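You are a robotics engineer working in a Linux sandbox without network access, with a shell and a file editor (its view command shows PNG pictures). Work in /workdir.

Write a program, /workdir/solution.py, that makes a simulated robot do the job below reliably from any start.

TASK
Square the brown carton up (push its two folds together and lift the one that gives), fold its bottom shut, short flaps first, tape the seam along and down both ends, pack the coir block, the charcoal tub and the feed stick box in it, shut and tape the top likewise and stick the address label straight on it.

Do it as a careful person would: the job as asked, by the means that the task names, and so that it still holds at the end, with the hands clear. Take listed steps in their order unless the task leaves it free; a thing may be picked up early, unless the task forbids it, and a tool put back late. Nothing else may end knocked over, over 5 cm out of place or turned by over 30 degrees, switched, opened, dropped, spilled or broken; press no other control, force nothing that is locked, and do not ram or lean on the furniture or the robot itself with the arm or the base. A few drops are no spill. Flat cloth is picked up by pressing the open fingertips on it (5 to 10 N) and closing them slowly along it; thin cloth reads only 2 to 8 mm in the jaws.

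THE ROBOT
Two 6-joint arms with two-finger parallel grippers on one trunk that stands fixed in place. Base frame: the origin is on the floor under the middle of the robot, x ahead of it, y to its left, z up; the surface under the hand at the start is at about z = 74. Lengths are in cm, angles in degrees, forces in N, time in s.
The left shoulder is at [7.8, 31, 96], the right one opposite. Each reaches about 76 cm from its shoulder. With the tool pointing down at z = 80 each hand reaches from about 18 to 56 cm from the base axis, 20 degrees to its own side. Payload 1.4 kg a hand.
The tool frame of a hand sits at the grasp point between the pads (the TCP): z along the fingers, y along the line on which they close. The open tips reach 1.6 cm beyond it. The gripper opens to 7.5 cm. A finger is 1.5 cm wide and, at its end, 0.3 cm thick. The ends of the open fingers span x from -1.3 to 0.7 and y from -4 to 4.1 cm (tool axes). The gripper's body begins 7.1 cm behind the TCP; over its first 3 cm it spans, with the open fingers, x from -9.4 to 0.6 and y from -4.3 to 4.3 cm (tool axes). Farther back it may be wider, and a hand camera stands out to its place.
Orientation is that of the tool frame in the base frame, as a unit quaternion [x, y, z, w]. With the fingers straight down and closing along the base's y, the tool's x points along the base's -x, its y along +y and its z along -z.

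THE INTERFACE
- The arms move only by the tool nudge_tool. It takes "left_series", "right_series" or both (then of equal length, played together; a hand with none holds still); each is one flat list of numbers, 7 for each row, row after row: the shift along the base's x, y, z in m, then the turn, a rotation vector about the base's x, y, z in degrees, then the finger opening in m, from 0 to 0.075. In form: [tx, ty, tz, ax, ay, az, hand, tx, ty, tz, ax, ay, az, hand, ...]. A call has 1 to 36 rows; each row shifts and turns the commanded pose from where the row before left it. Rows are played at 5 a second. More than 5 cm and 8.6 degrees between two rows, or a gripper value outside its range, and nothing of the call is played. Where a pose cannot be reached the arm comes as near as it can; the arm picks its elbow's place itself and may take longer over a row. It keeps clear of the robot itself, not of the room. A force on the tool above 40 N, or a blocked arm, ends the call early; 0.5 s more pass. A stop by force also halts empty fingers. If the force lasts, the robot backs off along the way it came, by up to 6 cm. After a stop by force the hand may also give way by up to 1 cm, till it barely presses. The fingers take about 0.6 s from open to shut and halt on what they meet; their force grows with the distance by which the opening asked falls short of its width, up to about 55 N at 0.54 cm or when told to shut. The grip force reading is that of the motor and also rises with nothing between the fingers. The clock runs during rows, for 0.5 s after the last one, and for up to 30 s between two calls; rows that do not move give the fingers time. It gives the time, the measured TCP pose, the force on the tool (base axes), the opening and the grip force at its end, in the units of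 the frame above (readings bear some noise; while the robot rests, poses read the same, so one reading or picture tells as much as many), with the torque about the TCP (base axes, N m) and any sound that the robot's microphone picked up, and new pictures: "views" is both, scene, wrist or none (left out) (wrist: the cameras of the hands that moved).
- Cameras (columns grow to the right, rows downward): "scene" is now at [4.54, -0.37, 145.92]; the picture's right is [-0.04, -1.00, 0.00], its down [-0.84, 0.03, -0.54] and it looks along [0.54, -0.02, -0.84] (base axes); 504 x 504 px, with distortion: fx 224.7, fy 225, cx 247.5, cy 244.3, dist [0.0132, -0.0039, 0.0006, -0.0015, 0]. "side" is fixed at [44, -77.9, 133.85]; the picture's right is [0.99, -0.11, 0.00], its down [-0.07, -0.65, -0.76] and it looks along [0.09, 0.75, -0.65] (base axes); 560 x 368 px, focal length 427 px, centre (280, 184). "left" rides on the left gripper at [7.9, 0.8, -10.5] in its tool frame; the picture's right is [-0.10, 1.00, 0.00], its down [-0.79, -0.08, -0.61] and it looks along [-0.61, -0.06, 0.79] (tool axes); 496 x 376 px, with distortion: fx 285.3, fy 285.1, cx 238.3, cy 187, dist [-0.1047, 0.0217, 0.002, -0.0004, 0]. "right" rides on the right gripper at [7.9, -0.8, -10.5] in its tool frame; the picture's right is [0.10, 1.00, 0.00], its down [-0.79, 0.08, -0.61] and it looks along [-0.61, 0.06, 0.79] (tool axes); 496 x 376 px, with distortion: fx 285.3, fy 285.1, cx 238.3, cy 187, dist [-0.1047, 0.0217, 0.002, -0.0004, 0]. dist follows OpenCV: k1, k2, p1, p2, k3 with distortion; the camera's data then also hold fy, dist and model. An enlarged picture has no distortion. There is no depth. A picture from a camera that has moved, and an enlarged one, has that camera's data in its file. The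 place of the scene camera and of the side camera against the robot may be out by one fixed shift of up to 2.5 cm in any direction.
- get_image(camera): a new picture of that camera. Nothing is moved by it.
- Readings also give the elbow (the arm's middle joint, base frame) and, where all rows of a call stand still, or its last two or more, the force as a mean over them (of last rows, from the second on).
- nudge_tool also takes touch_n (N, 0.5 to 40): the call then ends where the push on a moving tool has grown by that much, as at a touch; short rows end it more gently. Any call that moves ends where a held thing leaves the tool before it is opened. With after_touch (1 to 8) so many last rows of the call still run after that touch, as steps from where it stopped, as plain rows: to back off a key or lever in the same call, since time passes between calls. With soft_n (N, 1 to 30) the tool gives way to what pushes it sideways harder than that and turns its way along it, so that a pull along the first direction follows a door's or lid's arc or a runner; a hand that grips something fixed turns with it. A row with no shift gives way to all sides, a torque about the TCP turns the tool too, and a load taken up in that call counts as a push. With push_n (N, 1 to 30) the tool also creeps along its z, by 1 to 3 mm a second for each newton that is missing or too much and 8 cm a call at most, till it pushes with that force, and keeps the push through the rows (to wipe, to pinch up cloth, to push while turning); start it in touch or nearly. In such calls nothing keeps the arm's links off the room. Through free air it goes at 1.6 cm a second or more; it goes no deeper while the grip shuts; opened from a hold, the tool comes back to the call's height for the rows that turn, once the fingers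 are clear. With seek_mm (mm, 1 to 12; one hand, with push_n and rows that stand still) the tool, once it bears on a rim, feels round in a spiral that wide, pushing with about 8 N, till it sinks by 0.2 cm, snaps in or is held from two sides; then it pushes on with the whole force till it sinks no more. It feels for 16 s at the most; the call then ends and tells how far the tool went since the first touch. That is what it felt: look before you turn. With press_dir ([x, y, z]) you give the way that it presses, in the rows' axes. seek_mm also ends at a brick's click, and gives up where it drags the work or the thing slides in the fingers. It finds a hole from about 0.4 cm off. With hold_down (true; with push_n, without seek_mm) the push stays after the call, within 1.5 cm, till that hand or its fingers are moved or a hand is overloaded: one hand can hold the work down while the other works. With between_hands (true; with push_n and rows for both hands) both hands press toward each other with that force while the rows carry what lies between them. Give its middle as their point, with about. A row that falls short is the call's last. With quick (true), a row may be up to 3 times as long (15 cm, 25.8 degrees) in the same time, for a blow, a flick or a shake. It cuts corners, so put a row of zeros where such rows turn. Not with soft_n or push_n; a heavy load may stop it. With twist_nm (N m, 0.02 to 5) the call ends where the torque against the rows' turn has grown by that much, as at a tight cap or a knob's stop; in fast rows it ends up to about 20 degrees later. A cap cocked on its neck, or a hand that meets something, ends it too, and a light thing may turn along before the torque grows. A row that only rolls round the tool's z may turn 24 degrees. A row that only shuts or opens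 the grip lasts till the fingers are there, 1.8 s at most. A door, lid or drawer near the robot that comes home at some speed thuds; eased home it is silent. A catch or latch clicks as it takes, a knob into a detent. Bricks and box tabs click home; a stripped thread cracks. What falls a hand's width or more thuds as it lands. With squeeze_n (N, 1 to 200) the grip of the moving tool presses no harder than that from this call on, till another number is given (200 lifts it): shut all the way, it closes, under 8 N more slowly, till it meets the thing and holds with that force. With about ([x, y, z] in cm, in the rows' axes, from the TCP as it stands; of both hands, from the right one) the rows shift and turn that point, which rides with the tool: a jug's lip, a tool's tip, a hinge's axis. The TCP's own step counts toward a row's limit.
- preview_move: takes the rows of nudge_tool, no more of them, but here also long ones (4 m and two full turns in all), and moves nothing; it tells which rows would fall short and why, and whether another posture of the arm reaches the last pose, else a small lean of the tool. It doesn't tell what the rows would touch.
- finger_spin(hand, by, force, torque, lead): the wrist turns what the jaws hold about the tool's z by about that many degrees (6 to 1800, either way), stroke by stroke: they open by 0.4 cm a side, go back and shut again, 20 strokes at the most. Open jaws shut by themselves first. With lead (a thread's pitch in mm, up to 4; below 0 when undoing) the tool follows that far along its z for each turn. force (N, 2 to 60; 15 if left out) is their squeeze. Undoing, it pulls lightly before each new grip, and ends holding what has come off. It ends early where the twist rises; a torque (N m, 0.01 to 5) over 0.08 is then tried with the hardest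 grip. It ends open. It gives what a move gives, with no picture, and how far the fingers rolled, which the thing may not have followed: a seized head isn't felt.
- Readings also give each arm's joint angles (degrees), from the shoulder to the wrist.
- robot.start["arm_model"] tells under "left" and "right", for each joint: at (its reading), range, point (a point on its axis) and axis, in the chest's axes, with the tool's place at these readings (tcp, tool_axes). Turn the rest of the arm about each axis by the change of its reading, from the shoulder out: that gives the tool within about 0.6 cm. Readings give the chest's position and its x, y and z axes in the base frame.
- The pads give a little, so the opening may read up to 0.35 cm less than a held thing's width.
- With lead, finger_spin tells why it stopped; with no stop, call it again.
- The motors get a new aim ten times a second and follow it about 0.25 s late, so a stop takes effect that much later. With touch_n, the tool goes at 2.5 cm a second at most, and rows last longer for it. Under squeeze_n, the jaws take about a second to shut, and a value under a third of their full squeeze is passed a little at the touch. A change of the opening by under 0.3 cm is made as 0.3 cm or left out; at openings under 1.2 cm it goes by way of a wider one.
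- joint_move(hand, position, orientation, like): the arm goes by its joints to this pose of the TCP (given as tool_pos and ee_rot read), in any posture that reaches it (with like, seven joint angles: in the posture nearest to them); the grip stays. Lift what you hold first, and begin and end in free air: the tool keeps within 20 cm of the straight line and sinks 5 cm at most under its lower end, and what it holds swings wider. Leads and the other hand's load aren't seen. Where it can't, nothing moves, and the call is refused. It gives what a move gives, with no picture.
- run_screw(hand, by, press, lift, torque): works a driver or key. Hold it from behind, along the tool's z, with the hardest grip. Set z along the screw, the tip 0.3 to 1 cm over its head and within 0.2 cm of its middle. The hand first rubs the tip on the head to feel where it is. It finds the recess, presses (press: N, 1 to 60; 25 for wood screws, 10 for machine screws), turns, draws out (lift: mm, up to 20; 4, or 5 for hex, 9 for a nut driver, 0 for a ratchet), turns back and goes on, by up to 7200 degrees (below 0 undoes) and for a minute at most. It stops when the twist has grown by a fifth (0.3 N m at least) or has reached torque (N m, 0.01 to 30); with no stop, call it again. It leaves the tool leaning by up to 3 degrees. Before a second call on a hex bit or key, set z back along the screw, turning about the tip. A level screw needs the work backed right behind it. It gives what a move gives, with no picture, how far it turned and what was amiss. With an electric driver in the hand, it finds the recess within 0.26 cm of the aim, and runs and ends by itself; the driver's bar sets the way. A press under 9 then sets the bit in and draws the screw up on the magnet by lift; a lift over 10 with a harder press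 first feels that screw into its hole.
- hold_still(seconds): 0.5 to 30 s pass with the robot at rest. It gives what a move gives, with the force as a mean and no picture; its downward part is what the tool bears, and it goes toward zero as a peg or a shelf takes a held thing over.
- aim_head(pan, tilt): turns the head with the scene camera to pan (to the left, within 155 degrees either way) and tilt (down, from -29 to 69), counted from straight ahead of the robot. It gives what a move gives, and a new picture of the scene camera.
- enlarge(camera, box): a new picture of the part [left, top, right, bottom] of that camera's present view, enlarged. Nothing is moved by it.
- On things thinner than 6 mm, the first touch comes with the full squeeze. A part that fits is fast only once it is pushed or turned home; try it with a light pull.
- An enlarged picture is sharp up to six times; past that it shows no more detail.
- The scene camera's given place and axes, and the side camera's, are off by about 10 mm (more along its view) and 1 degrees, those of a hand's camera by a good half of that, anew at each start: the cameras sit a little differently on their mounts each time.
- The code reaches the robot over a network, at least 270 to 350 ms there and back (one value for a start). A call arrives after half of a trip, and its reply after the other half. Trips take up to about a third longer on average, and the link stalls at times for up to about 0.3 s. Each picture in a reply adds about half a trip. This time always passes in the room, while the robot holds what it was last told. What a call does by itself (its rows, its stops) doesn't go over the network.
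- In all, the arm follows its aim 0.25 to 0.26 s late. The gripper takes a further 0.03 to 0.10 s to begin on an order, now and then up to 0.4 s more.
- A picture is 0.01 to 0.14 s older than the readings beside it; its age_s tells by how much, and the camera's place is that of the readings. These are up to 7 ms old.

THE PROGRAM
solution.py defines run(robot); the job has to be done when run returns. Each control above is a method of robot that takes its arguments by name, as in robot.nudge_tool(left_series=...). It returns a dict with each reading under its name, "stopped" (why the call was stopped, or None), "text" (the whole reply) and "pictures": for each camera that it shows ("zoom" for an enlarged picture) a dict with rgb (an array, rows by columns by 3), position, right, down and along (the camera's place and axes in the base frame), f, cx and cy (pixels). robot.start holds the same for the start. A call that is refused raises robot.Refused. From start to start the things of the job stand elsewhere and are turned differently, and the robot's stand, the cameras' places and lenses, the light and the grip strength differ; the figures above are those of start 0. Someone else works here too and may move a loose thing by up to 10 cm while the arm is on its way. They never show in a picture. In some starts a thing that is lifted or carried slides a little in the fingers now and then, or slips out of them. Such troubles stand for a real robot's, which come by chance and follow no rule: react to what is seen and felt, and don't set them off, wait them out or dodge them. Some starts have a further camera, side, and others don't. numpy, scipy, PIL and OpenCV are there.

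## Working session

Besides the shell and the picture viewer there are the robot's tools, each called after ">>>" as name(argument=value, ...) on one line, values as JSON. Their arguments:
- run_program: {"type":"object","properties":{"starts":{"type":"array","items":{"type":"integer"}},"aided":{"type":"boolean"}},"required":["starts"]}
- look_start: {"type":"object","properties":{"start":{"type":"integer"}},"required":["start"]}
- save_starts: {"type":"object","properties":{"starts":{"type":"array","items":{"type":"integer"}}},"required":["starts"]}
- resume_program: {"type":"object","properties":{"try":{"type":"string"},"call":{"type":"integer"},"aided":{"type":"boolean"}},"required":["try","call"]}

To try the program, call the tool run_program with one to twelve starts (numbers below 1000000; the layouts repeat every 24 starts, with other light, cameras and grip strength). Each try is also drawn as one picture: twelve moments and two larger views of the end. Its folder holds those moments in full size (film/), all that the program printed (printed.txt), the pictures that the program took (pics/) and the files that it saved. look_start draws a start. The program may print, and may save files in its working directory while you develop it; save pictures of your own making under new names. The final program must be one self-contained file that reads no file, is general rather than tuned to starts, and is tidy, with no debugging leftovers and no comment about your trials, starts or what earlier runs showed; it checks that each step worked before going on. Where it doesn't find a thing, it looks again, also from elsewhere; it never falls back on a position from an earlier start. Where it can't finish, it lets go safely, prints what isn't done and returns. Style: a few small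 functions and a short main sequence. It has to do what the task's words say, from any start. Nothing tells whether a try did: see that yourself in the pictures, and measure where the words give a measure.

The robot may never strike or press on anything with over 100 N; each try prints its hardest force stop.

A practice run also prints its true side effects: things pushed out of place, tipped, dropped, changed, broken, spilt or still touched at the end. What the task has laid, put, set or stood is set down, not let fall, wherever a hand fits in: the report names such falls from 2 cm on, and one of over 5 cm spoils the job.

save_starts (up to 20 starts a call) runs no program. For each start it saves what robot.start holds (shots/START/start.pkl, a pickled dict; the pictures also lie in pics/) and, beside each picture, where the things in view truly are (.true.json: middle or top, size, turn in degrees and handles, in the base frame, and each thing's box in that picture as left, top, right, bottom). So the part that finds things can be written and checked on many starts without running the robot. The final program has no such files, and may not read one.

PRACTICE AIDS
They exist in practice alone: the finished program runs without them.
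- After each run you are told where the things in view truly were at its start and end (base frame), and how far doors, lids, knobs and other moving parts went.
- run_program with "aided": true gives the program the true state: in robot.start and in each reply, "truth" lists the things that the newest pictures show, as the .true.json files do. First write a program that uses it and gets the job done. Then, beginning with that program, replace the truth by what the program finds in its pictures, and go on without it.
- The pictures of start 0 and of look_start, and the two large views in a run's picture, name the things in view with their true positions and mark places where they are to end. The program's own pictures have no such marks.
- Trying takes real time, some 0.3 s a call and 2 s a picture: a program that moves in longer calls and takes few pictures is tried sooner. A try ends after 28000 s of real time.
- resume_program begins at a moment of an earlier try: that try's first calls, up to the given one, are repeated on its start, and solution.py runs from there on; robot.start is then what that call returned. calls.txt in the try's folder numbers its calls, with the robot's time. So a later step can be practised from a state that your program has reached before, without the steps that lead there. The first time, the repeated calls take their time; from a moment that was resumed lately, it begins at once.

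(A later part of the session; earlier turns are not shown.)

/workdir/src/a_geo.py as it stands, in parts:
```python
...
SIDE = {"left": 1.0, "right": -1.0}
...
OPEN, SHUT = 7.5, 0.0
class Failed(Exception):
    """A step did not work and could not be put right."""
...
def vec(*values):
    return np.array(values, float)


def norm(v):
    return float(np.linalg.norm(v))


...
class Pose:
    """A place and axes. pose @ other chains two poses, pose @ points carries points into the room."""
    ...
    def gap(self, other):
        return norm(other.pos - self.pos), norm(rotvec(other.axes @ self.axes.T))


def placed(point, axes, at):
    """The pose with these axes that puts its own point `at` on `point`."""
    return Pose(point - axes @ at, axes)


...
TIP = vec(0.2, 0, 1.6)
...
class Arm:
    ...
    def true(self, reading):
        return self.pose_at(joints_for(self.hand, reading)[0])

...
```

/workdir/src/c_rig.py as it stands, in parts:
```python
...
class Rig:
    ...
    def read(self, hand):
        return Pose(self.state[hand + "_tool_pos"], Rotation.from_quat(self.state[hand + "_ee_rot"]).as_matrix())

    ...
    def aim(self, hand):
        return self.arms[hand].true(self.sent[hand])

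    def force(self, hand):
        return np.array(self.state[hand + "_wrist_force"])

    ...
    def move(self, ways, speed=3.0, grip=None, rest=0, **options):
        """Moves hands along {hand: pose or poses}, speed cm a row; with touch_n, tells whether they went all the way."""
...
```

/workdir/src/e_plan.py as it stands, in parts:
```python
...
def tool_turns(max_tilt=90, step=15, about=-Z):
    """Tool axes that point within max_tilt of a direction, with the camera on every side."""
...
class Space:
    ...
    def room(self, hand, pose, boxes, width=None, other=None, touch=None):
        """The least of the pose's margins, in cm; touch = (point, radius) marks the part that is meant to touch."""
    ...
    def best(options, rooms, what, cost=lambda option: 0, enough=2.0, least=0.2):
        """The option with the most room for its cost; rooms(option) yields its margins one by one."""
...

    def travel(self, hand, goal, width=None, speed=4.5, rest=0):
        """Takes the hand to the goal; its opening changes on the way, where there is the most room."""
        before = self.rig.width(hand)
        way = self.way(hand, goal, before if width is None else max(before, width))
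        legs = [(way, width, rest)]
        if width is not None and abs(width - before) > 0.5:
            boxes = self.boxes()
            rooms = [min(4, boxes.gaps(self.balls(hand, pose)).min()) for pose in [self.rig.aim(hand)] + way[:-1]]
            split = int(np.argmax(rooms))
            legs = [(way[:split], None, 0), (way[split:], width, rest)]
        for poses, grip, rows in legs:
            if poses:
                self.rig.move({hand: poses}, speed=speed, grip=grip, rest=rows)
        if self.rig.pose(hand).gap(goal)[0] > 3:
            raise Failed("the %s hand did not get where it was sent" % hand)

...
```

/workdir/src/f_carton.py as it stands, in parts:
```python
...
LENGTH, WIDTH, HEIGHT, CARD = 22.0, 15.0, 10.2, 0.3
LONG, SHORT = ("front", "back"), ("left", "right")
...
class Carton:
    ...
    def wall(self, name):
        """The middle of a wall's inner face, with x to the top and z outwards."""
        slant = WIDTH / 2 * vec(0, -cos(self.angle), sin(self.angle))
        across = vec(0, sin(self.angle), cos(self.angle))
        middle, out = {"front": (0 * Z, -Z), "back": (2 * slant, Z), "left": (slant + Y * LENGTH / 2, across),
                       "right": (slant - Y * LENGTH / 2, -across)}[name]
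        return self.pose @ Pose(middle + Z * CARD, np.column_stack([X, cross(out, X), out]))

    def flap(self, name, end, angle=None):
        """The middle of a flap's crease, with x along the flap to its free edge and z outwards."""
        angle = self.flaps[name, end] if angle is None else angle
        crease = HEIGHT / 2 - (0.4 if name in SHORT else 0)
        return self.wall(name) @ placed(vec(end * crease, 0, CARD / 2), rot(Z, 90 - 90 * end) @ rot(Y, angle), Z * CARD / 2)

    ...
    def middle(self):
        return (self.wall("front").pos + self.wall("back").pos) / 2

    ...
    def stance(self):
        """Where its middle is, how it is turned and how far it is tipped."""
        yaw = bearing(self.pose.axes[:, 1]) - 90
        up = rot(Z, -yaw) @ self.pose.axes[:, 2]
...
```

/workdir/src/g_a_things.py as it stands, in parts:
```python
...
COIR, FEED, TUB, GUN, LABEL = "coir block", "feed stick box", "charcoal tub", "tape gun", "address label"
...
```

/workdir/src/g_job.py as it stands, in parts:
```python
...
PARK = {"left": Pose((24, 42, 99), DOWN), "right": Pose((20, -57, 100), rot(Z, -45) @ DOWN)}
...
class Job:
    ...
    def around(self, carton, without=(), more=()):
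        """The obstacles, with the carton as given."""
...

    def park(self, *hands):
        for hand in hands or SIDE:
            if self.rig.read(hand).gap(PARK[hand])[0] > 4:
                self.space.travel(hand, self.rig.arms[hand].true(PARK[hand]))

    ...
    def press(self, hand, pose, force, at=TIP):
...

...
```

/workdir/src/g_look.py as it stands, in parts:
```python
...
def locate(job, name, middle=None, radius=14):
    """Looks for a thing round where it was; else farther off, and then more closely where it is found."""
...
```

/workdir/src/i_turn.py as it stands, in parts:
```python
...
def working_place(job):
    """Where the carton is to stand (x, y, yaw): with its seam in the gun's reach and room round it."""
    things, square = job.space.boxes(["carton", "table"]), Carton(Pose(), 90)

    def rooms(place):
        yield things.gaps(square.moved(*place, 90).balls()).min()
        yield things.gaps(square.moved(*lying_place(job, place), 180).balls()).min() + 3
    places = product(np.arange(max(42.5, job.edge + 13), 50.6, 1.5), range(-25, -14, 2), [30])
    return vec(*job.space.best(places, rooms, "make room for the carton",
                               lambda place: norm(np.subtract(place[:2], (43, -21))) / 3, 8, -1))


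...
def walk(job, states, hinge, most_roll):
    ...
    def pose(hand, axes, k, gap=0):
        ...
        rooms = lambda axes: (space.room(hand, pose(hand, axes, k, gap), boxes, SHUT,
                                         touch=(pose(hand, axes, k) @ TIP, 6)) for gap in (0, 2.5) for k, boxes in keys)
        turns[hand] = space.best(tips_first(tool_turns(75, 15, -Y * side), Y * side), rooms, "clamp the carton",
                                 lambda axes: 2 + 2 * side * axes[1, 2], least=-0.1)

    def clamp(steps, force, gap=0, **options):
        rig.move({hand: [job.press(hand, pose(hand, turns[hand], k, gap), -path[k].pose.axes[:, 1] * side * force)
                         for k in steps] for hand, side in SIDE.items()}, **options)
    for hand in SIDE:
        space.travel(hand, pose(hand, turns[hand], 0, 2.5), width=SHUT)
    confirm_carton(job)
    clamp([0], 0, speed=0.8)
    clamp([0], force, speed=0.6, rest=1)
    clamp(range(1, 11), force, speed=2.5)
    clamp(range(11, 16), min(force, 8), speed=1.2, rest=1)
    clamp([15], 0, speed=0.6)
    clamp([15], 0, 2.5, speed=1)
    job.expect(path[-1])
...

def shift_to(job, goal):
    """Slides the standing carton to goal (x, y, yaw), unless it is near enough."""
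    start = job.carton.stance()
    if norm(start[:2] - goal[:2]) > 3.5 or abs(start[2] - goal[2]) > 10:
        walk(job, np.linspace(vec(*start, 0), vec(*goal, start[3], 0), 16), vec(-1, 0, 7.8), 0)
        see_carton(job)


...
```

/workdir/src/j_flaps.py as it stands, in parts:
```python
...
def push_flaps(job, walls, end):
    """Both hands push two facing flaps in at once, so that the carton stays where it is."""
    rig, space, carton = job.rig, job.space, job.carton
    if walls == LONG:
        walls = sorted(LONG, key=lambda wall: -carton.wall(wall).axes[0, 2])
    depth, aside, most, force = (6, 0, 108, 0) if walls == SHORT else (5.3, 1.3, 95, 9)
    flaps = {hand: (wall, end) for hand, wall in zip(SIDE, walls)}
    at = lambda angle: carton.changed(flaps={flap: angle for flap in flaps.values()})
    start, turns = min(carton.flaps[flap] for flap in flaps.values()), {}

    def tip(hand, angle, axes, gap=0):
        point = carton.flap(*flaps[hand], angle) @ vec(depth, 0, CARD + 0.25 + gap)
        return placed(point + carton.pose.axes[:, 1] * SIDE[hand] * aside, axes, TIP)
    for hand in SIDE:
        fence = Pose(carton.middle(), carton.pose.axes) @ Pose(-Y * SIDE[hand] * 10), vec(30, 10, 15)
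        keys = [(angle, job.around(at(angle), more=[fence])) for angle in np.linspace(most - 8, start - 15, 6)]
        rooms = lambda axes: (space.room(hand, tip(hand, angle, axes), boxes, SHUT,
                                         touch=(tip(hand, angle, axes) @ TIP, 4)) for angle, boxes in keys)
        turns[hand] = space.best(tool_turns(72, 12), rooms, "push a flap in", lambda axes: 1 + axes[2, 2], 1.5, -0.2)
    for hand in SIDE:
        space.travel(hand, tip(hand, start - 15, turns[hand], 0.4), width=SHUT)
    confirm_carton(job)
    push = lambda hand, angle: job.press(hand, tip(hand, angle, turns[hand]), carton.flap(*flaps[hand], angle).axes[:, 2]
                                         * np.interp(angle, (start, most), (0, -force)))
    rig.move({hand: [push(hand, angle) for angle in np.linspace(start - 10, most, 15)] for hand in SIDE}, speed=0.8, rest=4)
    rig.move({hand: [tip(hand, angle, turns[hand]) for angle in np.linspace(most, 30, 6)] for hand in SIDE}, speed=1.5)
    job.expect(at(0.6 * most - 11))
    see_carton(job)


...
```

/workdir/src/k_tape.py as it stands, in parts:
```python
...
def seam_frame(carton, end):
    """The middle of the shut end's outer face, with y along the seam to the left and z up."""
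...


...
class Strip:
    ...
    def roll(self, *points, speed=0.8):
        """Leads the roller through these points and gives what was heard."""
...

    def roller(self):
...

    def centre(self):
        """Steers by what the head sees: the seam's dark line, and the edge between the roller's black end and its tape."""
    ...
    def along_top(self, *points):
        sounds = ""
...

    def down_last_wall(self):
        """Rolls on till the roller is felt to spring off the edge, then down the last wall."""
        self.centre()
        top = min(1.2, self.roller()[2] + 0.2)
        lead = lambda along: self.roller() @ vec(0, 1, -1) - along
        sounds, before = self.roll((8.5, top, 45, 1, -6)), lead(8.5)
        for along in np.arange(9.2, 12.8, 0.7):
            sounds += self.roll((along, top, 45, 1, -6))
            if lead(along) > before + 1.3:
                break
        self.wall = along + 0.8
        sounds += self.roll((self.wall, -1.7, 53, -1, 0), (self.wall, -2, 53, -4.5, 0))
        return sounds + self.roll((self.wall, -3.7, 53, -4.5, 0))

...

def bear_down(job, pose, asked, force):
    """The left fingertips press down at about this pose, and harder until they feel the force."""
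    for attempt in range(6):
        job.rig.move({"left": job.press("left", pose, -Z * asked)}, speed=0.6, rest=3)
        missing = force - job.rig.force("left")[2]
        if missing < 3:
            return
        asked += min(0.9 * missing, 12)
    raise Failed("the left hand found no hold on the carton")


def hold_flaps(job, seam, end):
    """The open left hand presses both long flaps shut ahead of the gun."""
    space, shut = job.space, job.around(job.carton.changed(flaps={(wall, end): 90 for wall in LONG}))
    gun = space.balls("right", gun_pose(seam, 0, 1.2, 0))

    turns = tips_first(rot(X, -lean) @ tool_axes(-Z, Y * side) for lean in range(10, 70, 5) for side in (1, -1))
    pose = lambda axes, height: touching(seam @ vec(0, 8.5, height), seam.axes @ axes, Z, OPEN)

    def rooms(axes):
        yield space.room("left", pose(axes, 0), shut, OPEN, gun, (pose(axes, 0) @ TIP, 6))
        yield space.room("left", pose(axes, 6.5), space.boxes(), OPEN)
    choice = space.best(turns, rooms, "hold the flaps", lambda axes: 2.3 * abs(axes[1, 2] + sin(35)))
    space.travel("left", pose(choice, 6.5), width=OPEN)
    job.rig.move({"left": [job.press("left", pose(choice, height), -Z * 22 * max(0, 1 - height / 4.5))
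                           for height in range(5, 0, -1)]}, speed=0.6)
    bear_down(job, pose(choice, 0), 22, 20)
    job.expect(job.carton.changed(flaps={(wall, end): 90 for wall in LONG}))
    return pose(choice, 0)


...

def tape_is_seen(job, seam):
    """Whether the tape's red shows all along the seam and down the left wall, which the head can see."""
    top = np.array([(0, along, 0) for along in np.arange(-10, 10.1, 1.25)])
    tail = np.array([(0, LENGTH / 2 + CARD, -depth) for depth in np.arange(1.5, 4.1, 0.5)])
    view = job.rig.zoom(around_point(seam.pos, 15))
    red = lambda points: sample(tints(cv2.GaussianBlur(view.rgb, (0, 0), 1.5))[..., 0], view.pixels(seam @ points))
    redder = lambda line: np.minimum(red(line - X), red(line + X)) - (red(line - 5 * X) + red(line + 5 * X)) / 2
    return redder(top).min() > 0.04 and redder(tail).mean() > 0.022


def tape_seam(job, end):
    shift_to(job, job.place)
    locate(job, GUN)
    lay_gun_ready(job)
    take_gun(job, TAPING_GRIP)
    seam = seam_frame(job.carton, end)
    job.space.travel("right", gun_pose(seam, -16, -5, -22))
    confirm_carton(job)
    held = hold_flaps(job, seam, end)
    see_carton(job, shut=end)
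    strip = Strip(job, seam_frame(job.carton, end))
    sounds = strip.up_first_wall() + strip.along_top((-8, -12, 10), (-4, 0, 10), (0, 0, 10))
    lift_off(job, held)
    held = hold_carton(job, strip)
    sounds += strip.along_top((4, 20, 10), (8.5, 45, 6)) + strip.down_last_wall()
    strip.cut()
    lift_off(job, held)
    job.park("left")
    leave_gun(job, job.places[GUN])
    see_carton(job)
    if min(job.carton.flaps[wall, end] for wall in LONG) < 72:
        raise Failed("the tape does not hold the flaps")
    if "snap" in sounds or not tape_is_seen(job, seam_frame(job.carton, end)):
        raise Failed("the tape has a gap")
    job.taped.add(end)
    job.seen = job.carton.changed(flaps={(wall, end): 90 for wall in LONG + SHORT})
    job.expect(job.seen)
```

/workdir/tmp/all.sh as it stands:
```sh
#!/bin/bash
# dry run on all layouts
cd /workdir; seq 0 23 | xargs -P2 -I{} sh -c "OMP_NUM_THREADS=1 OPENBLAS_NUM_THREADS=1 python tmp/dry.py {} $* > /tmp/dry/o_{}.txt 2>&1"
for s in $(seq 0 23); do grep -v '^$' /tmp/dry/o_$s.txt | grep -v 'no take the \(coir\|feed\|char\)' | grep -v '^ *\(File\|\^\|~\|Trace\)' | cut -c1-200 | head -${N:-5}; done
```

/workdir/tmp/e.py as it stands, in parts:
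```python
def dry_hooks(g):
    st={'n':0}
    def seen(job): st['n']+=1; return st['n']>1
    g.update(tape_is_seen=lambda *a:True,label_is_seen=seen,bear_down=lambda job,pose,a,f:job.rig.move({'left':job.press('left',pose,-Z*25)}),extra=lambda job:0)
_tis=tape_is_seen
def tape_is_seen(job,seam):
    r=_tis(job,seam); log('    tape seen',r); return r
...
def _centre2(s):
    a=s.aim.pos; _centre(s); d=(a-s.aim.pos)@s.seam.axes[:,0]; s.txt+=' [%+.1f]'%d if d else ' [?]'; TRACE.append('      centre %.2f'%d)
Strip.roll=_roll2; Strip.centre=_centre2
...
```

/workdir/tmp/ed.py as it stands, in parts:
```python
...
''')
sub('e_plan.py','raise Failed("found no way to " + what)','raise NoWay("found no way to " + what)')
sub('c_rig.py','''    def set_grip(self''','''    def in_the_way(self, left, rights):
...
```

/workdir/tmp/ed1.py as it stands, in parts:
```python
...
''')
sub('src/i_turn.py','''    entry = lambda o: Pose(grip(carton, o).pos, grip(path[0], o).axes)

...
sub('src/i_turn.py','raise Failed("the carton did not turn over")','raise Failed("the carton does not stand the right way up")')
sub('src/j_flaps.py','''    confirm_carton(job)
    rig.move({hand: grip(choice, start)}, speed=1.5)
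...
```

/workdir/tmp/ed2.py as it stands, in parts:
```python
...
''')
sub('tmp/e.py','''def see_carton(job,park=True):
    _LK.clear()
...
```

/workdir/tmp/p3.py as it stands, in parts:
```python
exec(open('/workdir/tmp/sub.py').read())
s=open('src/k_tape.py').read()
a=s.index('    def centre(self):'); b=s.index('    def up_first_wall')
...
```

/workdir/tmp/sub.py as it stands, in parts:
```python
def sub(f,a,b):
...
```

```bash
cd /workdir; cat > tmp/p4.py <<'EOF'
exec(open('/workdir/tmp/sub.py').read())
s=open('src/k_tape.py').read()
a=s.index('    def down_last_wall'); b=s.index('def bear_down')
s=s[:a]+'''    def over_last_edge(self):
        """Rolls on till the roller is felt to spring off the edge, and a little way down the last wall."""
        self.centre()
        top = min(1.2, self.roller()[2] + 0.2)
        lead = lambda along: self.roller() @ vec(0, 1, -1) - along
        sounds, before = self.roll((8.5, top, 45, 1, -6)), lead(8.5)
        for along in np.arange(9.2, 12.8, 0.7):
            sounds += self.roll((along, top, 45, 1, -6))
            if lead(along) > before + 1.3:
                break
        self.wall = along + 0.8
        return sounds + self.roll((self.wall, -1.7, 53, -1, 0))

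    def down_last_wall(self):
        """Rolls half way down the wall and tells whether the tape was heard to unroll there."""
        sounds = self.roll((self.wall, -2, 53, -4.5, 0), (self.wall, -3.7, 53, -4.5, 0))
        whole = "snap" not in sounds
        return (sounds + self.roll((self.wall, -5.3, 53, -4.5, 0))).count(" rip") > 1 and whole

    def cut(self):
        """Tilts the gun till its blade meets the wall, and draws it off."""
        for lean in (35, 25, 15):
            if "snap" in self.roll((self.wall, -5.3, lean, -4.5, 0)):
                break
        self.roll((self.wall + 2.5, -5.3, lean, 0, 0))


'''+s[b:]
open('src/k_tape.py','w').write(s)
sub('k_tape.py','''        if missing < 3:
            return
''','''        if missing < 3:
            return
        if attempt and missing > force - 6:
            break
''')
sub('k_tape.py','''    job.rig.move({"left": [job.press("left", pose(choice, height), -Z * 22 * max(0, 1 - height / 4.5))
                           for height in range(5, 0, -1)]}, speed=0.6)
''','''    met = 4.5 if min(job.carton.flaps[wall, end] for wall in LONG) < 55 else 0.3
    job.rig.move({"left": [job.press("left", pose(choice, height), -Z * 22 * max(0, 1 - height / met))
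                           for height in (5, 4, 3, 2, 1, 0.3)]}, speed=0.6)
''')
sub('k_tape.py','''def tape_is_seen(job, seam):
    """Whether the tape's red shows all along the seam and down the left wall, which the head can see."""''','''def tape_shows(job, seam):
    """Whether the tape's red shows all along the seam, and whether it does down the left wall."""''')
sub('k_tape.py','''    return redder(top).min() > 0.04 and redder(tail).mean() > 0.022''','''    return redder(top).min() > 0.04, redder(tail).mean() > 0.022''')
sub('k_tape.py','''    sounds += strip.along_top((4, 20, 10), (8.5, 45, 6)) + strip.down_last_wall()
''','''    sounds += strip.along_top((4, 20, 10)) + strip.over_last_edge()
    tail_heard = strip.down_last_wall()
''')
sub('k_tape.py','''    if min(job.carton.flaps[wall, end] for wall in LONG) < 72:
        raise Failed("the tape does not hold the flaps")
    if "snap" in sounds or not tape_is_seen(job, seam_frame(job.carton, end)):
''','''    top_seen, tail_seen = tape_shows(job, seam_frame(job.carton, end))
    if "snap" in sounds or not top_seen or not (tail_seen or tail_heard):
''')
sub('k_tape.py','''    shift_to(job, job.place)
    locate(job, GUN)''','''    shift_to(job, job.place, 2.2, 3.5)
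    locate(job, GUN)''')
sub('i_turn.py','''def shift_to(job, goal):
    """Slides the standing carton to goal (x, y, yaw), unless it is near enough."""
    start = job.carton.stance()
    if norm(start[:2] - goal[:2]) > 3.5 or abs(start[2] - goal[2]) > 10:''','''def shift_to(job, goal, distance=3.5, turn=8):
    """Slides the standing carton to goal (x, y, yaw), unless it is within this distance and turn of it."""
    start = job.carton.stance()
    if norm(start[:2] - goal[:2]) > distance or abs(start[2] - goal[2]) > turn:''')
sub('i_turn.py','''    places = product(np.arange(max(42.5, job.edge + 13), 50.6, 1.5), range(-25, -14, 2), [30])
    return vec(*job.space.best(places, rooms, "make room for the carton",
                               lambda place: norm(np.subtract(place[:2], (43, -21))) / 3, 8, -1))
''','''    places = [vec(x, y, min(36, 45.5 + y / 2)) for x in np.arange(max(43, job.edge + 13), 50.6, 1.5) for y in range(-25, -14, 2)]
    return job.space.best(places, rooms, "make room for the carton",
                          lambda place: (place[0] + abs(place[1] + 21 - 0.4 * (place[0] - 43))) / 3, 8, -1)
''')
sub('e_plan.py','''    def travel(self, hand, goal, width=None, speed=4.5, rest=0):
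        """Takes the hand to the goal; its opening changes on the way, where there is the most room."""''','''    def travel(self, hand, goal, width=None, speed=4.5, rest=0, slack=2.0):
        """Takes the hand to within slack of the goal; its opening changes on the way, where there is the most room."""''')
sub('e_plan.py','''        if self.rig.pose(hand).gap(goal)[0] > 3:
''','''        if self.rig.pose(hand).gap(goal)[0] > slack and norm(self.rig.force(hand)) < 12:
            self.rig.sent[hand] = self.rig.read(hand)
            self.rig.move({hand: goal}, rest=rest)
        if self.rig.pose(hand).gap(goal)[0] > 3:
''')
sub('g_job.py','''self.space.travel(hand, self.rig.arms[hand].true(PARK[hand]))''','''self.space.travel(hand, self.rig.arms[hand].true(PARK[hand]), slack=0.7)''')
sub('j_flaps.py','''    depth, aside, most, force = (6, 0, 108, 0) if walls == SHORT else (5.3, 1.3, 95, 9)
''','''    aside, most, force = (0, 108, 0) if walls == SHORT else (1.3, 95, 9)
    spots = list(product((6, 5), (0, -2.5, 2.5))) if walls == SHORT else [(5.3, 0)]
''')
s=open('src/j_flaps.py').read()
a=s.index('    def tip(hand, angle, axes, gap=0):'); b=s.index('    for hand in SIDE:\n        space.travel(hand, tip(hand, start - 15')
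s=s[:a]+'''    def tip(hand, angle, turn, gap=0):
        axes, (depth, across) = turn
        point = carton.flap(*flaps[hand], angle) @ vec(depth, 0, CARD + 0.25 + gap)
        return placed(point + carton.pose.axes @ vec(0, SIDE[hand] * aside, across), axes, TIP)
    for hand in ("right", "left"):
        fence = Pose(carton.middle(), carton.pose.axes) @ Pose(-Y * SIDE[hand] * 10), vec(30, 10, 15)
        keys = [(angle, job.around(at(angle), more=[fence])) for angle in np.linspace(most - 8, start - 15, 6)]
        rooms = lambda turn: (space.room(hand, tip(hand, angle, turn), boxes, SHUT,
                                         touch=(tip(hand, angle, turn) @ TIP, 4)) for angle, boxes in keys)
        turns[hand] = space.best(product(tool_turns(80, 10), spots), rooms, "push a flap in",
                                 lambda turn: 1 + turn[0][2, 2] + (abs(turn[1][1]) - turn[1][0]) / 8, 1.5, -0.2)
        spots = [turns[hand][1]]
'''+s[b:]
open('src/j_flaps.py','w').write(s)
e=open('tmp/e.py').read()
e=e.replace("tape_is_seen=lambda *a:True","tape_shows=lambda *a:(True,True)").replace("_tis=tape_is_seen\ndef tape_is_seen","_tis=tape_shows\ndef tape_shows")
e=e.replace("""    a=s.aim.pos; _centre(s); d=(a-s.aim.pos)@s.seam.axes[:,0]; s.txt+=' [%+.1f]'%d if d else ' [?]'; TRACE.append('      centre %.2f'%d)""","""    a,b=s.aim.pos,s.seam.pos; _centre(s); d=(a-s.aim.pos)@s.seam.axes[:,0]; e=(s.seam.pos-b)@s.seam.axes[:,0]; s.txt+=(' [%+.1f'%d if d else ' [?')+('s%+.1f]'%e if abs(e)>.25 else ']'); TRACE.append('      centre %.2f'%d)""")
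open('tmp/e.py','w').write(e)
EOF
python tmp/p4.py; cat tmp/dry.py; cat src/l_pack.py
```

```text
"""dry.py START [+v]: dry run of solution.py on a kinematic mock (no contacts; perception = expectation)"""
import sys,os,pickle,copy,glob,json,numpy as np
S=int(sys.argv[1]); os.makedirs('/tmp/dry/%d'%S,exist_ok=True); os.chdir('/tmp/dry/%d'%S)
g={'__name__':'sol'}; exec(compile(open('/workdir/solution.py').read(),'solution.py','exec'),g); globals().update({k:v for k,v in g.items() if k[0]!='_'})
g['DRY']=True; g['_ONCE']=True
for x in sys.argv[2:]:
    if x[0]!='+':
        a,b=map(int,x.split('-')); g['_FIRST'],g['_LAST']=a,b
        if a: g['_RESUME']='ck_%d.pkl'%(a-1)
def _rp(s):
    L=sys._getframe(1).f_locals
    return vec(0,3*(L.get('height',-9)>0),-3*(L.get('along',0)>11.5))
Strip.roller=_rp; Strip.centre=lambda s:0
LAY=pickle.load(open('/workdir/tmp/layouts.pkl','rb'))[S]
def get_to_know(job):
    job.rig.move(PARK,speed=4); job.edge=LAY['edge']; job.expect(Carton(level(*LAY['flat'])))
    job.space.things['poster']=[(level(*LAY['poster'])@Pose(axes=rot(Y,15))@Pose((10,0,12)),vec(10,30,18))]
    for n in KINDS: job.put(n,level(*LAY[n],KINDS[n].z))
    if '+cal' in sys.argv:
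      for h in SIDE:
        P=looking_poses(job.space,h,job.carton.pose@FLAT_MIDDLE,7); log('poses',len(P))
        for p in P: job.space.travel(h,p)
        job.park(h)
    job.homes=dict(job.places)
def see_carton(job,shut=None):
    if shut is None: job.park()
def touch(rig,hand,d,dist): rig.move({hand:rig.aim(hand)+d*(dist-1.5)}); return rig.pose(hand)
_sg=Rig.set_grip
def set_grip(rig,hand,w,**k):
    f=sys._getframe(1); r=_sg(rig,hand,w,**k)
    if w==0 and f.f_code.co_name=='pick_up': r=rig.robot.fix[hand]=rig.state[hand+'_gripper_width']=f.f_locals['thickness']
    elif w==0 and f.f_code.co_name=='pinch': r=.26
    elif w>0: rig.robot.fix[hand]=0
    return r
Rig.look=Rig.zoom=lambda *a:0
_way=Space.way
def way(s,hand,goal,width=None):
    w=_way(s,hand,goal,width)
    if len(s.loads[hand]):
        x=min(p.pos[0] for p in w)-LAY['edge']
        if x<4 and x<min(w[0].pos[0],w[-1].pos[0])-LAY['edge']-1: log('   DRY: load',len(s.loads[hand]),'edge%+.0f'%x,'from',w[0].pos.round(0),'to',goal.pos.round(0))
    return w
Space.way=way
Rig.touch=touch; Rig.set_grip=set_grip
g.update(get_to_know=get_to_know,see_carton=see_carton,confirm_carton=lambda job:0,see_flat=lambda job:0,confirm_flat=lambda job:0,
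  locate=lambda *a,**k:0,confirm=lambda *a:Pose())
if 'dry_hooks' in g: g['dry_hooks'](g)
class Refused(Exception): pass
class Mock:
    Refused=Refused
    def __init__(s):
        g['_reg']()
        if g['_RESUME']: n,s.s0,job=pickle.load(open(g['_RESUME'],'rb')); st=job.rig.state
        else: st=s.s0=pickle.load(open('/workdir/shots/%s/start.pkl'%S,'rb'))
        st=dict(st,truth=[]); s.start=dict(st); s.st=dict(st); s.fix={h:0 for h in SIDE}
        s.p={h:(job.rig.sent[h] if g['_RESUME'] else Pose(st[h+'_tool_pos'],Rotation.from_quat(st[h+'_ee_rot']).as_matrix())) for h in SIDE}
    def out(s,**k):
        for h,p in s.p.items(): s.st[h+'_tool_pos']=list(p.pos); s.st[h+'_ee_rot']=list(Rotation.from_matrix(p.axes).as_quat())
        s.st.update(stopped=None,text=' rip'); return dict(s.st,**k)
    def nudge_tool(s,**k):
        text=''
        for h in SIDE:
            if h+'_series' in k:
                R=np.reshape(k[h+'_series'],(-1,7)); assert 1<=len(R)<=36
                for r in R:
                    assert norm(r[:3])<=.05 and norm(r[3:6])<=8.6,('row too long',r)
                    s.p[h]=Pose(s.p[h].pos+r[:3]*100,from_rotvec(r[3:6])@s.p[h].axes); q,m=joints_for(h,s.p[h])
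                    if m<-2.5 and not text: text='!'; log('   DRY: limit',caller(('move','_play','feel','_dbg','call','travel','nudge_tool','clamp','roll_along')),h,q.round(0),round(m))
                s.st[h+'_gripper_width']=R[-1,6]*100 or s.fix[h]; s.st['t']+=len(R)*.2/(1+('left_series' in k and 'right_series' in k))
        return s.out()
    def __getattr__(s,n): return lambda **k: s.out()
mock=Mock(); g['_Count'].fix=mock.fix
print('%2d'%S,end=' '); g['run'](mock)
print('\n'.join(l for l in LOG if '+v' in sys.argv or 'DRY' in l or l.startswith(('   no','Trace'))))


# ---------------------------------------------------------------- packing

# The hand only just fits into the carton, and the short flaps need room to be overbent.
# Per thing: the grasp's offset and tilt; where along the carton it goes in and ends; its place across.
PACKING = {COIR: (2.5, 15, 0, 0, 0.6), FEED: (-2.8, 20, 5.5, 6.6, -1.7), TUB: (0, 11, 2.6, 0.9, -1.6)}
FLOOR, RIM = 0.75, 17.8


def good_grip(name, along, tilt, lean=0):
    """The tool pose on one of the goods, its camera towards the thing's x and raised by the tilt."""
    return Pose((along, 0, SIZES[name][2] - 0.3), rot(X, lean) @ tool_axes(vec(sin(tilt), 0, -cos(tilt)), X))


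def good_balls(name):
    radius = SIZES[name].min() / 2
    return np.array([(*(SIZES[name] / 2 - radius) * (x, y, z) + Z * SIZES[name][2] / 2, radius + 0.3)
                     for x in (-1, 0, 1) for y in (-1, 1) for z in (-1, 1)])


def like_poses(name, pose):
    return [pose @ Pose(axes=rot(Z, yaw)) for yaw in range(0, 360, 15 if name == TUB else 180)]


def opening(name):
    return SIZES[name][1] + 2


def grasp_rooms(job, hand, name, pose):
    boxes = job.space.boxes([name])
    yield job.space.room(hand, pose, boxes, opening(name), touch=(pose.pos - Z * 2, 3.2))
    yield job.space.room(hand, pose + Z * 6, boxes, opening(name))


def take_good(job, hand, name, pose, grip):
    job.park(other_hand(hand))
    pick_up(job, hand, name, pose, grip, good_balls(name), SIZES[name][1], opening(name), 16)


def let_go(job, hand, width):
    job.rig.set_grip(hand, width, squeeze_n=200)
    job.release(hand)


def set_down(job, hand, place):
    name, grip = job.held[hand]
    job.space.travel(hand, place @ grip + Z * 6, speed=3)
    job.rig.move({hand: place @ grip + Z * (0.1 + 2 * abs(grip.axes[2, 1]))}, speed=0.8, rest=1)
    let_go(job, hand, opening(name))
    job.put(name, place)
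    job.rig.move({hand: place @ grip + Z * 6}, speed=1.5)
    job.park(hand)
    locate(job, name)


def table_room(job, name, place, lift=0):
    """The room round one of the goods at a place, up to the other things and to where the table is known to be."""
    leftmost = max((home @ box @ (CUBE * half))[:, 1].max() for thing, home in job.homes.items()
                   for box, half in KINDS[thing].boxes)
    balls = carried(place + Z * lift, good_balls(name))
    return min(job.space.boxes([name, "table"]).gaps(balls).min() - 0.5,
               (balls[:, 0] - balls[:, 3]).min() - job.edge, leftmost - balls[:, 1].max())


def near_places(job, name):
    """Free places on the table where the right hand could take one of the goods as packing needs."""
    grip, rated = good_grip(name, *PACKING[name][:2]), []
    for x, y, yaw in product(np.arange(job.edge + 4, 54, 2), range(12, -16, -2), range(0, 360, 20)):
        place = level(x, y, yaw)
        if job.rig.arms["right"].joints(place @ grip)[1] > 3 and table_room(job, name, place) > 0.6:
            rated.append((min(2.2, table_room(job, name, place), *grasp_rooms(job, "right", name, place @ grip)), place))
    best = max([1.0] + [room for room, _ in rated])
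    return [place for room, place in rated if room > best - 0.4]


def drag_clear(job, name):
    """A fingertip presses on one of the goods and draws it out of a place where the fingers can't get round it."""
    rig, space, start = job.rig, job.space, job.places[name]
    room = lambda shift, lift: table_room(job, name, start + shift, lift)
    shifts = [heading(angle) * length for angle, length in product(range(0, 360, 15), (3, 5, 7))]
    shift = space.best(shifts, lambda shift: (room(shift, 0) + 2, room(shift, 4), 9 * (room(shift / 2, 0) - min(1, room(0, 0))) + 6),
                       "draw the %s clear" % name, lambda shift: norm(shift) / 10, 6)
    way = lambda axes: [touching(start @ (Z * SIZES[name][2]) + shift * part, axes, Z) for part in (0, 0.5, 1)]
    boxes = space.boxes([name])
    hand, axes = space.best(product(SIDE, tips_first(tool_turns(48, 12))),
                            lambda o: (space.room(o[0], pose, boxes, SHUT) for pose in way(o[1])),
                            "draw the %s clear" % name, lambda o: 3 + 3 * o[1][2, 2])
    job.park(other_hand(hand))
    space.travel(hand, drawn_back(way(axes)[0], 2), width=SHUT)
    lower = rig.touch(hand, axes[:, 2], 3.5).pos - way(axes)[0].pos
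    rig.move({hand: [job.press(hand, pose + Z * lower[2], unit(shift) * pull - Z * 6)
                     for pose, pull in zip(way(axes), (0, 3, 3))]}, speed=0.6, rest=1)
    rig.move({hand: [rig.pose(hand), rig.pose(hand) + Z * 3]}, speed=1)
    job.put(name, start + shift)
    job.park(hand)
    locate(job, name)


def bring_near(job, name):
    """Sets one of the goods down where the right hand can take it as packing needs."""
    grasps = [(hand, pose, good_grip(name, 0, tilt, lean), abs(tilt + 10) / 60 + abs(lean) / 25) for hand, pose, tilt, lean
              in product(SIDE, like_poses(name, job.places[name]), range(-55, 11, 8), range(-16, 17, 8))]
    grasps = [(*o[:3], o[3] - min(1.5, *grasp_rooms(job, o[0], name, o[1] @ o[2]))) for o in grasps
              if all(room > 0.5 for room in grasp_rooms(job, o[0], name, o[1] @ o[2]))]
    if not grasps:
        return drag_clear(job, name)
    free = near_places(job, name)
    places = [end for place in free[::1 + len(free) // 30] for end in like_poses(name, place)[::2 if name == TUB else 1]]
    (hand, pose, grip, _), place = job.space.best(
        product(sorted(grasps, key=lambda o: o[3])[:40], places), lambda o: grasp_rooms(job, o[0][0], name, o[1] @ o[0][2]),
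        "bring the %s near" % name, lambda o: o[0][3] + norm(o[1].pos - o[0][1].pos) / 60, 1.5)
    take_good(job, hand, name, pose, grip)
    set_down(job, hand, place)


def lean_inside(across, more=0):
    """Leans the hand so that its wrist motor keeps clear of the far flap."""
    return rot(Y, -3.5 * (across + 2.7) - more)


def way_in(carton, name, side, slant):
    """The thing's poses from above the flaps down to its place; side is the end that the hand's camera faces."""
    _, _, entry, end, across = PACKING[name]
    floor, (_, width, height) = level(*carton.stance()[:3]), SIZES[name]
    stops = [(entry, 0, RIM + 2, slant), (entry, 0, RIM - height, slant / 2), (entry, 0, RIM - height - 5, 0),
             (entry, across, FLOOR + 4.5, 0), (entry, across, FLOOR + 0.9, 0), (end, across, FLOOR + 0.6, 0),
             (end, across, FLOOR, 0)]
    return [floor @ placed(vec(a, s * side, z + height + abs(lean_inside(a, more)[0, 2]) * width / 2),
                           lean_inside(a, more) @ rot(Z, 90 * side), Z * height) for s, a, z, more in stops]


def push_aside(job, side):
    """The shut fingers, still inside the carton, push the coir block against the far wall."""
    floor = level(*job.carton.stance()[:3])
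    axes = rot(Z, 90 * side) @ good_grip(COIR, 0, 7).axes
    at = lambda across, height: floor @ Pose((across, 1.2 * side, FLOOR + height), lean_inside(across) @ axes)
    job.rig.move({"right": at(0, 6.5)}, speed=1.5)
    job.rig.set_grip("right", SHUT)
    job.rig.feel("right", [at(-3.6, 6.5), at(-3.6, 3), at(1.8, 3)], 1, 15)
    job.rig.move({"right": [job.rig.pose("right").towards(at(-3.6, 3), 0.25) + Z / 2, at(0, 6.5)]}, speed=1)


def pack(job, name, side):
    rig, space, grip = job.rig, job.space, good_grip(name, *PACKING[name][:2])
    rooms = lambda pose: grasp_rooms(job, "right", name, pose @ grip)
    locate(job, name)
    for enough in (1, 0.6, 0.3):
        if max(min(rooms(pose)) for pose in like_poses(name, job.places[name])) < enough:
            bring_near(job, name)
    pose = space.best(like_poses(name, job.places[name]), rooms, "take the " + name)
    take_good(job, "right", name, pose, grip)
    width, boxes = SIZES[name][1] + 0.9, space.boxes()
    slant = space.best(range(0, 41, 6), lambda slant: (space.room("right", pose @ grip, boxes, width)
                                                       for pose in way_in(job.carton, name, side, slant)[:2]),
                       "pack the " + name, lambda slant: slant / 40, 1.2, -0.2)
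    way = [pose @ grip for pose in way_in(job.carton, name, side, slant)]
    space.travel("right", way[0], speed=3, rest=1)
    confirm_carton(job)
    if not rig.feel("right", way[1:], 1, 15) and rig.pose("right").pos[2] > way[-1].pos[2] + 1.5:
        raise Failed("the %s did not go down into the carton" % name)
    if abs(rig.width("right") - SIZES[name][1]) > 0.6:
        raise Failed("the %s slipped" % name)
    let_go(job, "right", width)
    rig.move({"right": way[-1] + Z * 2.5}, speed=1.5)
    if name == COIR:
        push_aside(job, side)
    rig.move({"right": way[2::-1]}, speed=1.5)
    see_carton(job)
```

```bash
cd /workdir; ./m 0-16 && time N=4 tmp/all.sh; grep -h "make room\|push a flap\|hold the carton" /tmp/dry/*/log.txt | cut -c1-150 | awk '{k=$2" "$3" "$4; print}' | sort | uniq -c | sort -k3,5 -k1,1nr | head -120
```

```text
 0 step 16 ok troubles 0 real 43
   DRY: load 19 edge+3 from [ 35.  -8. 108.] to [ 36. -67.  81.]
   DRY: load 19 edge+4 from [ 36.  -8. 101.] to [ 36. -67.  81.]
 1 step 16 ok troubles 0 real 40
 2 step 16 ok troubles 0 real 46
 3 step 16 ok troubles 0 real 41
   DRY: load 19 edge+3 from [ 35.  -6. 108.] to [ 36. -67.  81.]
   DRY: load 19 edge+4 from [ 35.  -6. 101.] to [ 36. -67.  81.]
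 4 step 16 ok troubles 0 real 42
 5 step 16 ok troubles 0 real 41
 6 step 16 ok troubles 0 real 37
 7 step 16 ok troubles 0 real 43
   DRY: load 19 edge+3 from [ 35. -10. 108.] to [ 36. -67.  81.]
   DRY: load 12 edge+0 from [34. -4. 84.] to [ 42. -27.  98.]
   DRY: load 12 edge+1 from [35. -5. 84.] to [ 45. -31.  97.]
 8 step 16 ok troubles 0 real 43
   DRY: load 19 edge+3 from [ 35. -10. 108.] to [ 36. -67.  81.]
   DRY: load 19 edge+3 from [ 36. -10. 101.] to [ 36. -67.  81.]
 9 step 16 ok troubles 0 real 42
10 step 16 ok troubles 0 real 48
11 step 16 ok troubles 0 real 47
   DRY: load 12 edge+3 from [29.  4. 86.] to [ 42. -23. 100.]
12 step 16 ok troubles 0 real 39
   DRY: load 19 edge+3 from [ 35.  -6. 108.] to [ 36. -67.  81.]
   DRY: load 12 edge+3 from [36. 12. 85.] to [ 42. -19.  98.]
   DRY: load 19 edge+4 from [ 35.  -6. 101.] to [ 36. -67.  81.]
13 step 16 ok troubles 0 real 41
14 step 16 ok troubles 0 real 41
   DRY: load 12 edge+2 from [29.  3. 85.] to [ 42. -19.  98.]
15 step 16 ok troubles 0 real 41
16 step 16 ok troubles 0 real 64
   DRY: load 19 edge+0 from [ 37. -67.  84.] to [ 63. -45. 103.]
   DRY: load 19 edge-1 from [ 40.  -8. 108.] to [ 37. -67.  81.]
   DRY: load 12 edge+2 from [41.  4. 85.] to [ 46. -21.  98.]
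17 step 14 FAILED Failed('the tape gun is not back in its place') troubles 0 real 60
   DRY: load 12 edge+2 from [23. 22. 84.] to [26. 12. 85.]
   no move the tape gun 0 20 -8 1 0 [ 4.64  0.94 -0.06  4.64  2.03  3.74]
   no move the tape gun 0 20 -8 1 -15 [ 4.64  0.94 -0.06  4.64  1.4   7.88]
18 step 16 ok troubles 0 real 49
19 step 16 ok troubles 0 real 52
20 step 16 ok troubles 0 real 52
   DRY: load 19 edge+0 from [ 37. -67.  84.] to [ 63. -42. 103.]
   DRY: load 19 edge+0 from [ 40.  -6. 108.] to [ 37. -67.  81.]
   DRY: load 12 edge+0 from [39.  4. 85.] to [ 46. -19.  98.]
21 step 16 ok troubles 0 real 52
   DRY: load 19 edge+0 from [ 37. -67.  84.] to [ 62. -47. 103.]
   DRY: load 19 edge-1 from [ 40. -10. 108.] to [ 37. -67.  81.]
   DRY: load 12 edge+2 from [41. -4. 85.] to [ 46. -29.  98.]
22 step 16 ok troubles 0 real 45
   DRY: load 19 edge+3 from [ 35.  -6. 108.] to [ 36. -67.  81.]
   DRY: load 12 edge+1 from [35. -1. 84.] to [ 45. -28.  97.]
   DRY: load 19 edge+4 from [ 35.  -6. 101.] to [ 36. -67.  81.]
23 step 16 ok troubles 0 real 50
   DRY: load 19 edge+0 from [ 37. -67.  84.] to [ 62. -47. 103.]
   DRY: load 19 edge-1 from [ 40. -10. 108.] to [ 37. -67.  81.]
   DRY: load 19 edge+0 from [ 40. -10. 101.] to [ 37. -67.  81.]
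     34    > hold the carton (array([ 0. , -0.7, -0.7]), array([-0.6,  0.5, -0.6])) 7 room 1.1 1s
     10    > hold the carton (array([ 0. , -0.9, -0.5]), array([-0.3,  0.5, -0.8])) 7 room 1.1 1s
      2    > hold the carton (array([ 0. , -0.9, -0.5]), array([-0.6,  0.4, -0.7])) 7 room 0.8 1s
      2    > hold the carton (array([ 0. , -0.9, -0.5]), array([-0.6,  0.4, -0.7])) 7 room 1.1 1s
      2    > make room for the carton [ 47.5 -25.   33. ] room 1.7 0s
      1    > make room for the carton [ 43. -21.  35.] room 0.3 0s
      1    > make room for the carton [ 43. -21.  35.] room 1.9 0s
      1    > make room for the carton [ 43. -21.  35.] room 10.9 0s
      1    > make room for the carton [ 43. -21.  35.] room 12.0 0s
      1    > make room for the carton [ 43. -21.  35.] room 14.6 0s
      1    > make room for the carton [ 43. -21.  35.] room 15.2 0s
      1    > make room for the carton [ 43. -21.  35.] room 2.9 0s
      1    > make room for the carton [ 43. -21.  35.] room 4.3 0s
      1    > make room for the carton [ 43. -21.  35.] room 6.2 0s
      1    > make room for the carton [ 43. -21.  35.] room 7.4 0s
      1    > make room for the carton [ 43. -21.  35.] room 8.9 0s
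      1    > make room for the carton [ 43. -23.  34.] room 7.6 0s
      1    > make room for the carton [ 43. -23.  34.] room 8.5 0s
      1    > make room for the carton [ 43. -23.  34.] room 9.2 0s
      1    > make room for the carton [ 43. -25.  33.] room 3.6 0s
      1    > make room for the carton [ 43. -25.  33.] room 4.4 0s
      1    > make room for the carton [ 43. -25.  33.] room 5.8 0s
      1    > make room for the carton [ 43. -25.  33.] room 6.5 0s
      1    > make room for the carton [ 43. -25.  33.] room 7.3 0s
      1    > make room for the carton [ 43. -25.  33.] room 8.5 0s
      1    > make room for the carton [ 47.5 -21.   35. ] room 8.2 0s
      1    > make room for the carton [ 47.5 -23.   34. ] room 9.0 0s
     12    > push a flap in (array([ 0. ,  0.5, -0.9]), array([0.5, 0.8, 0.4])) 5.3 0 room 1.5 0s
     12    > push a flap in (array([ 0.2,  0.8, -0.5]), array([-0.6, -0.3, -0.7])) 5.3 0 room 1.7 1s
     11    > push a flap in (array([ 0. ,  0.5, -0.9]), array([-0.9, -0.4, -0.2])) 5.3 0 room 1.5 0s
     11    > push a flap in (array([ 0.2, -0.5, -0.9]), array([ 0. ,  0.9, -0.5])) 5 0 room 1.4 0s
     11    > push a flap in (array([ 0.3, -0.4, -0.9]), array([-0.5, -0.8,  0.2])) 5.3 0 room 1.9 0s
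     11    > push a flap in (array([ 0.6, -0.2, -0.8]), array([-0.6,  0.4, -0.6])) 5 2.5 room 1.8 0s
     10    > push a flap in (array([ 0.4, -0.5, -0.8]), array([-0.7, -0.7,  0.1])) 5.3 0 room 1.5 0s
      9    > push a flap in (array([ 0.4, -0.5, -0.8]), array([-0.8, -0.5, -0.1])) 5.3 0 room 1.6 0s
      6    > push a flap in (array([ 0. ,  0.5, -0.9]), array([-0.3, -0.8, -0.5])) 5 0 room 1.2 4s
      6    > push a flap in (array([ 0.2,  0.6, -0.8]), array([-0.7,  0.6,  0.3])) 5 2.5 room 0.9 11s
      6    > push a flap in (array([ 0.3, -0.7, -0.6]), array([-0.9, -0.5,  0.1])) 5.3 0 room 1.4 1s
      6    > push a flap in (array([ 0.5, -0.4, -0.8]), array([-0.7,  0.4, -0.6])) 6 0 room 1.9 0s
      6    > push a flap in (array([ 0.5, -0.4, -0.8]), array([-0.8, -0.1, -0.5])) 5 0 room 1.5 0s
      5    > push a flap in (array([ 0. ,  0.5, -0.9]), array([-0.3, -0.8, -0.5])) 5 0 room 1.2 3s
      5    > push a flap in (array([ 0.3,  0.9, -0.3]), array([-0.5, -0.1, -0.9])) 5.3 0 room 1.6 1s
      4    > push a flap in (array([ 0.2,  0.5, -0.9]), array([-1. ,  0. , -0.2])) 6 0 room 0.8 7s
      4    > push a flap in (array([ 0.4, -0.8, -0.5]), array([-0.9, -0.2, -0.4])) 5.3 0 room 1.6 1s
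      3    > push a flap in (array([ 0.2,  0.5, -0.9]), array([-1. ,  0. , -0.2])) 6 0 room 0.8 8s
      3    > push a flap in (array([ 0.2,  0.6, -0.8]), array([-0.7,  0.6,  0.3])) 5 2.5 room 0.9 10s
      3    > push a flap in (array([ 0.4, -0.5, -0.8]), array([-0.7,  0.3, -0.6])) 5 0 room 2.4 0s
      2    > push a flap in (array([ 0.2,  0.5, -0.9]), array([-0.5,  0.8,  0.3])) 5 0 room 0.5 10s
      2    > push a flap in (array([ 0.2,  0.5, -0.9]), array([-0.5,  0.8,  0.3])) 5 0 room 0.5 11s
      2    > push a flap in (array([ 0.2,  0.5, -0.9]), array([-0.7,  0.7,  0.2])) 5 0 room 0.4 10s
      2    > push a flap in (array([ 0.2,  0.5, -0.9]), array([-1. ,  0. , -0.2])) 6 0 room 0.8 9s
      2    > push a flap in (array([ 0.3,  0.8, -0.5]), array([-0.8,  0. , -0.5])) 5 0 room 0.4 11s
      2    > push a flap in (array([ 0.3,  0.8, -0.5]), array([-0.8,  0. , -0.5])) 5.3 0 room 1.4 1s
      2    > push a flap in (array([ 0.3,  0.8, -0.5]), array([-0.8,  0. , -0.5])) 5.3 0 room 1.5 1s
      2    > push a flap in (array([ 0.3, -0.7, -0.6]), array([-0.9, -0.5,  0.1])) 5.3 0 room 1.7 1s
      2    > push a flap in (array([ 0.4, -0.5, -0.8]), array([-0.7,  0.3, -0.6])) 5 0 room 1.7 0s
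      2    > push a flap in (array([ 0.4, -0.8, -0.5]), array([-0.9, -0.4, -0.2])) 5.3 0 room 1.3 1s
      2    > push a flap in (array([ 0.6, -0.2, -0.8]), array([-0.8, -0.1, -0.6])) 6 0 room 1.6 0s
      2    > push a flap in (array([ 0.7, -0.3, -0.6]), array([-0.7, -0.6, -0.4])) 5 0 room 1.9 0s
      1    > push a flap in (array([ 0. ,  0.5, -0.9]), array([0.5, 0.8, 0.4])) 5.3 0 room 1.6 0s
      1    > push a flap in (array([ 0.2,  0.5, -0.9]), array([-0. ,  0.9,  0.5])) 5 2.5 room 0.4 11s
      1    > push a flap in (array([ 0.2,  0.5, -0.9]), array([-0.5,  0.8,  0.3])) 5 0 room 0.5 12s
      1    > push a flap in (array([ 0.2,  0.5, -0.9]), array([-0.5,  0.8,  0.3])) 5 0 room 0.5 13s
      1    > push a flap in (array([ 0.2,  0.5, -0.9]), array([-0.7,  0.7,  0.2])) 5 0 room 0.4 11s
      1    > push a flap in (array([ 0.2,  0.5, -0.9]), array([-0.7, -0.6, -0.5])) 6 0 room 0.2 11s
      1    > push a flap in (array([ 0.2,  0.6, -0.8]), array([-0.7,  0.6,  0.3])) 5 2.5 room 0.9 12s
      1    > push a flap in (array([ 0.2,  0.6, -0.8]), array([-0.7,  0.6,  0.3])) 5 2.5 room 0.9 14s
      1    > push a flap in (array([ 0.2,  0.8, -0.5]), array([-0.6, -0.3, -0.7])) 5.3 0 room 1.7 2s
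      1    > push a flap in (array([ 0.3,  0.4, -0.9]), array([-0.9,  0.1, -0.3])) 5 0 room 0.2 10s
      1    > push a flap in (array([ 0.3,  0.4, -0.9]), array([-0.9,  0.1, -0.3])) 5 0 room 0.2 11s
      1    > push a flap in (array([ 0.3,  0.4, -0.9]), array([-0.9,  0.1, -0.3])) 5 0 room 0.3 13s
      1    > push a flap in (array([ 0.3,  0.8, -0.5]), array([-0.8,  0. , -0.5])) 5.3 0 room 1.4 2s
      1    > push a flap in (array([ 0.3,  0.8, -0.5]), array([-0.9,  0.2, -0.3])) 5 0 room 0.5 17s
      1    > push a flap in (array([ 0.3,  0.9, -0.3]), array([-0.5, -0.1, -0.9])) 5.3 0 room 1.6 2s
      1    > push a flap in (array([ 0.3, -0.6, -0.8]), array([ 0.7,  0.6, -0.2])) 5.3 0 room 1.6 0s
      1    > push a flap in (array([ 0.3, -0.7, -0.6]), array([-0.9, -0.5,  0.1])) 5.3 0 room 1.7 0s
      1    > push a flap in (array([ 0.4, -0.5, -0.8]), array([-0.7, -0.7,  0.1])) 5.3 0 room 1.5 1s
      1    > push a flap in (array([ 0.5, -0.4, -0.8]), array([-0.7,  0.4, -0.6])) 5 2.5 room 1.7 0s
      1    > push a flap in (array([ 0.5, -0.4, -0.8]), array([-0.8, -0.1, -0.5])) 5 0 room 1.5 1s
      1    > push a flap in (array([ 0.5, -0.6, -0.6]), array([-0.9, -0.2, -0.5])) 5.3 0 room 1.5 1s
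      1    > push a flap in (array([ 0.6, -0.2, -0.8]), array([-0.8, -0.1, -0.6])) 5 0 room 1.8 0s
      1    > push a flap in (array([ 0.6, -0.2, -0.8]), array([-0.8, -0.1, -0.6])) 6 0 room 1.6 1s
      1    > push a flap in (array([ 0.6, -0.2, -0.8]), array([-0.8, -0.1, -0.6])) 6 0 room 1.7 0s
real	9m19.869s
user	18m10.922s
sys	0m7.161s
```

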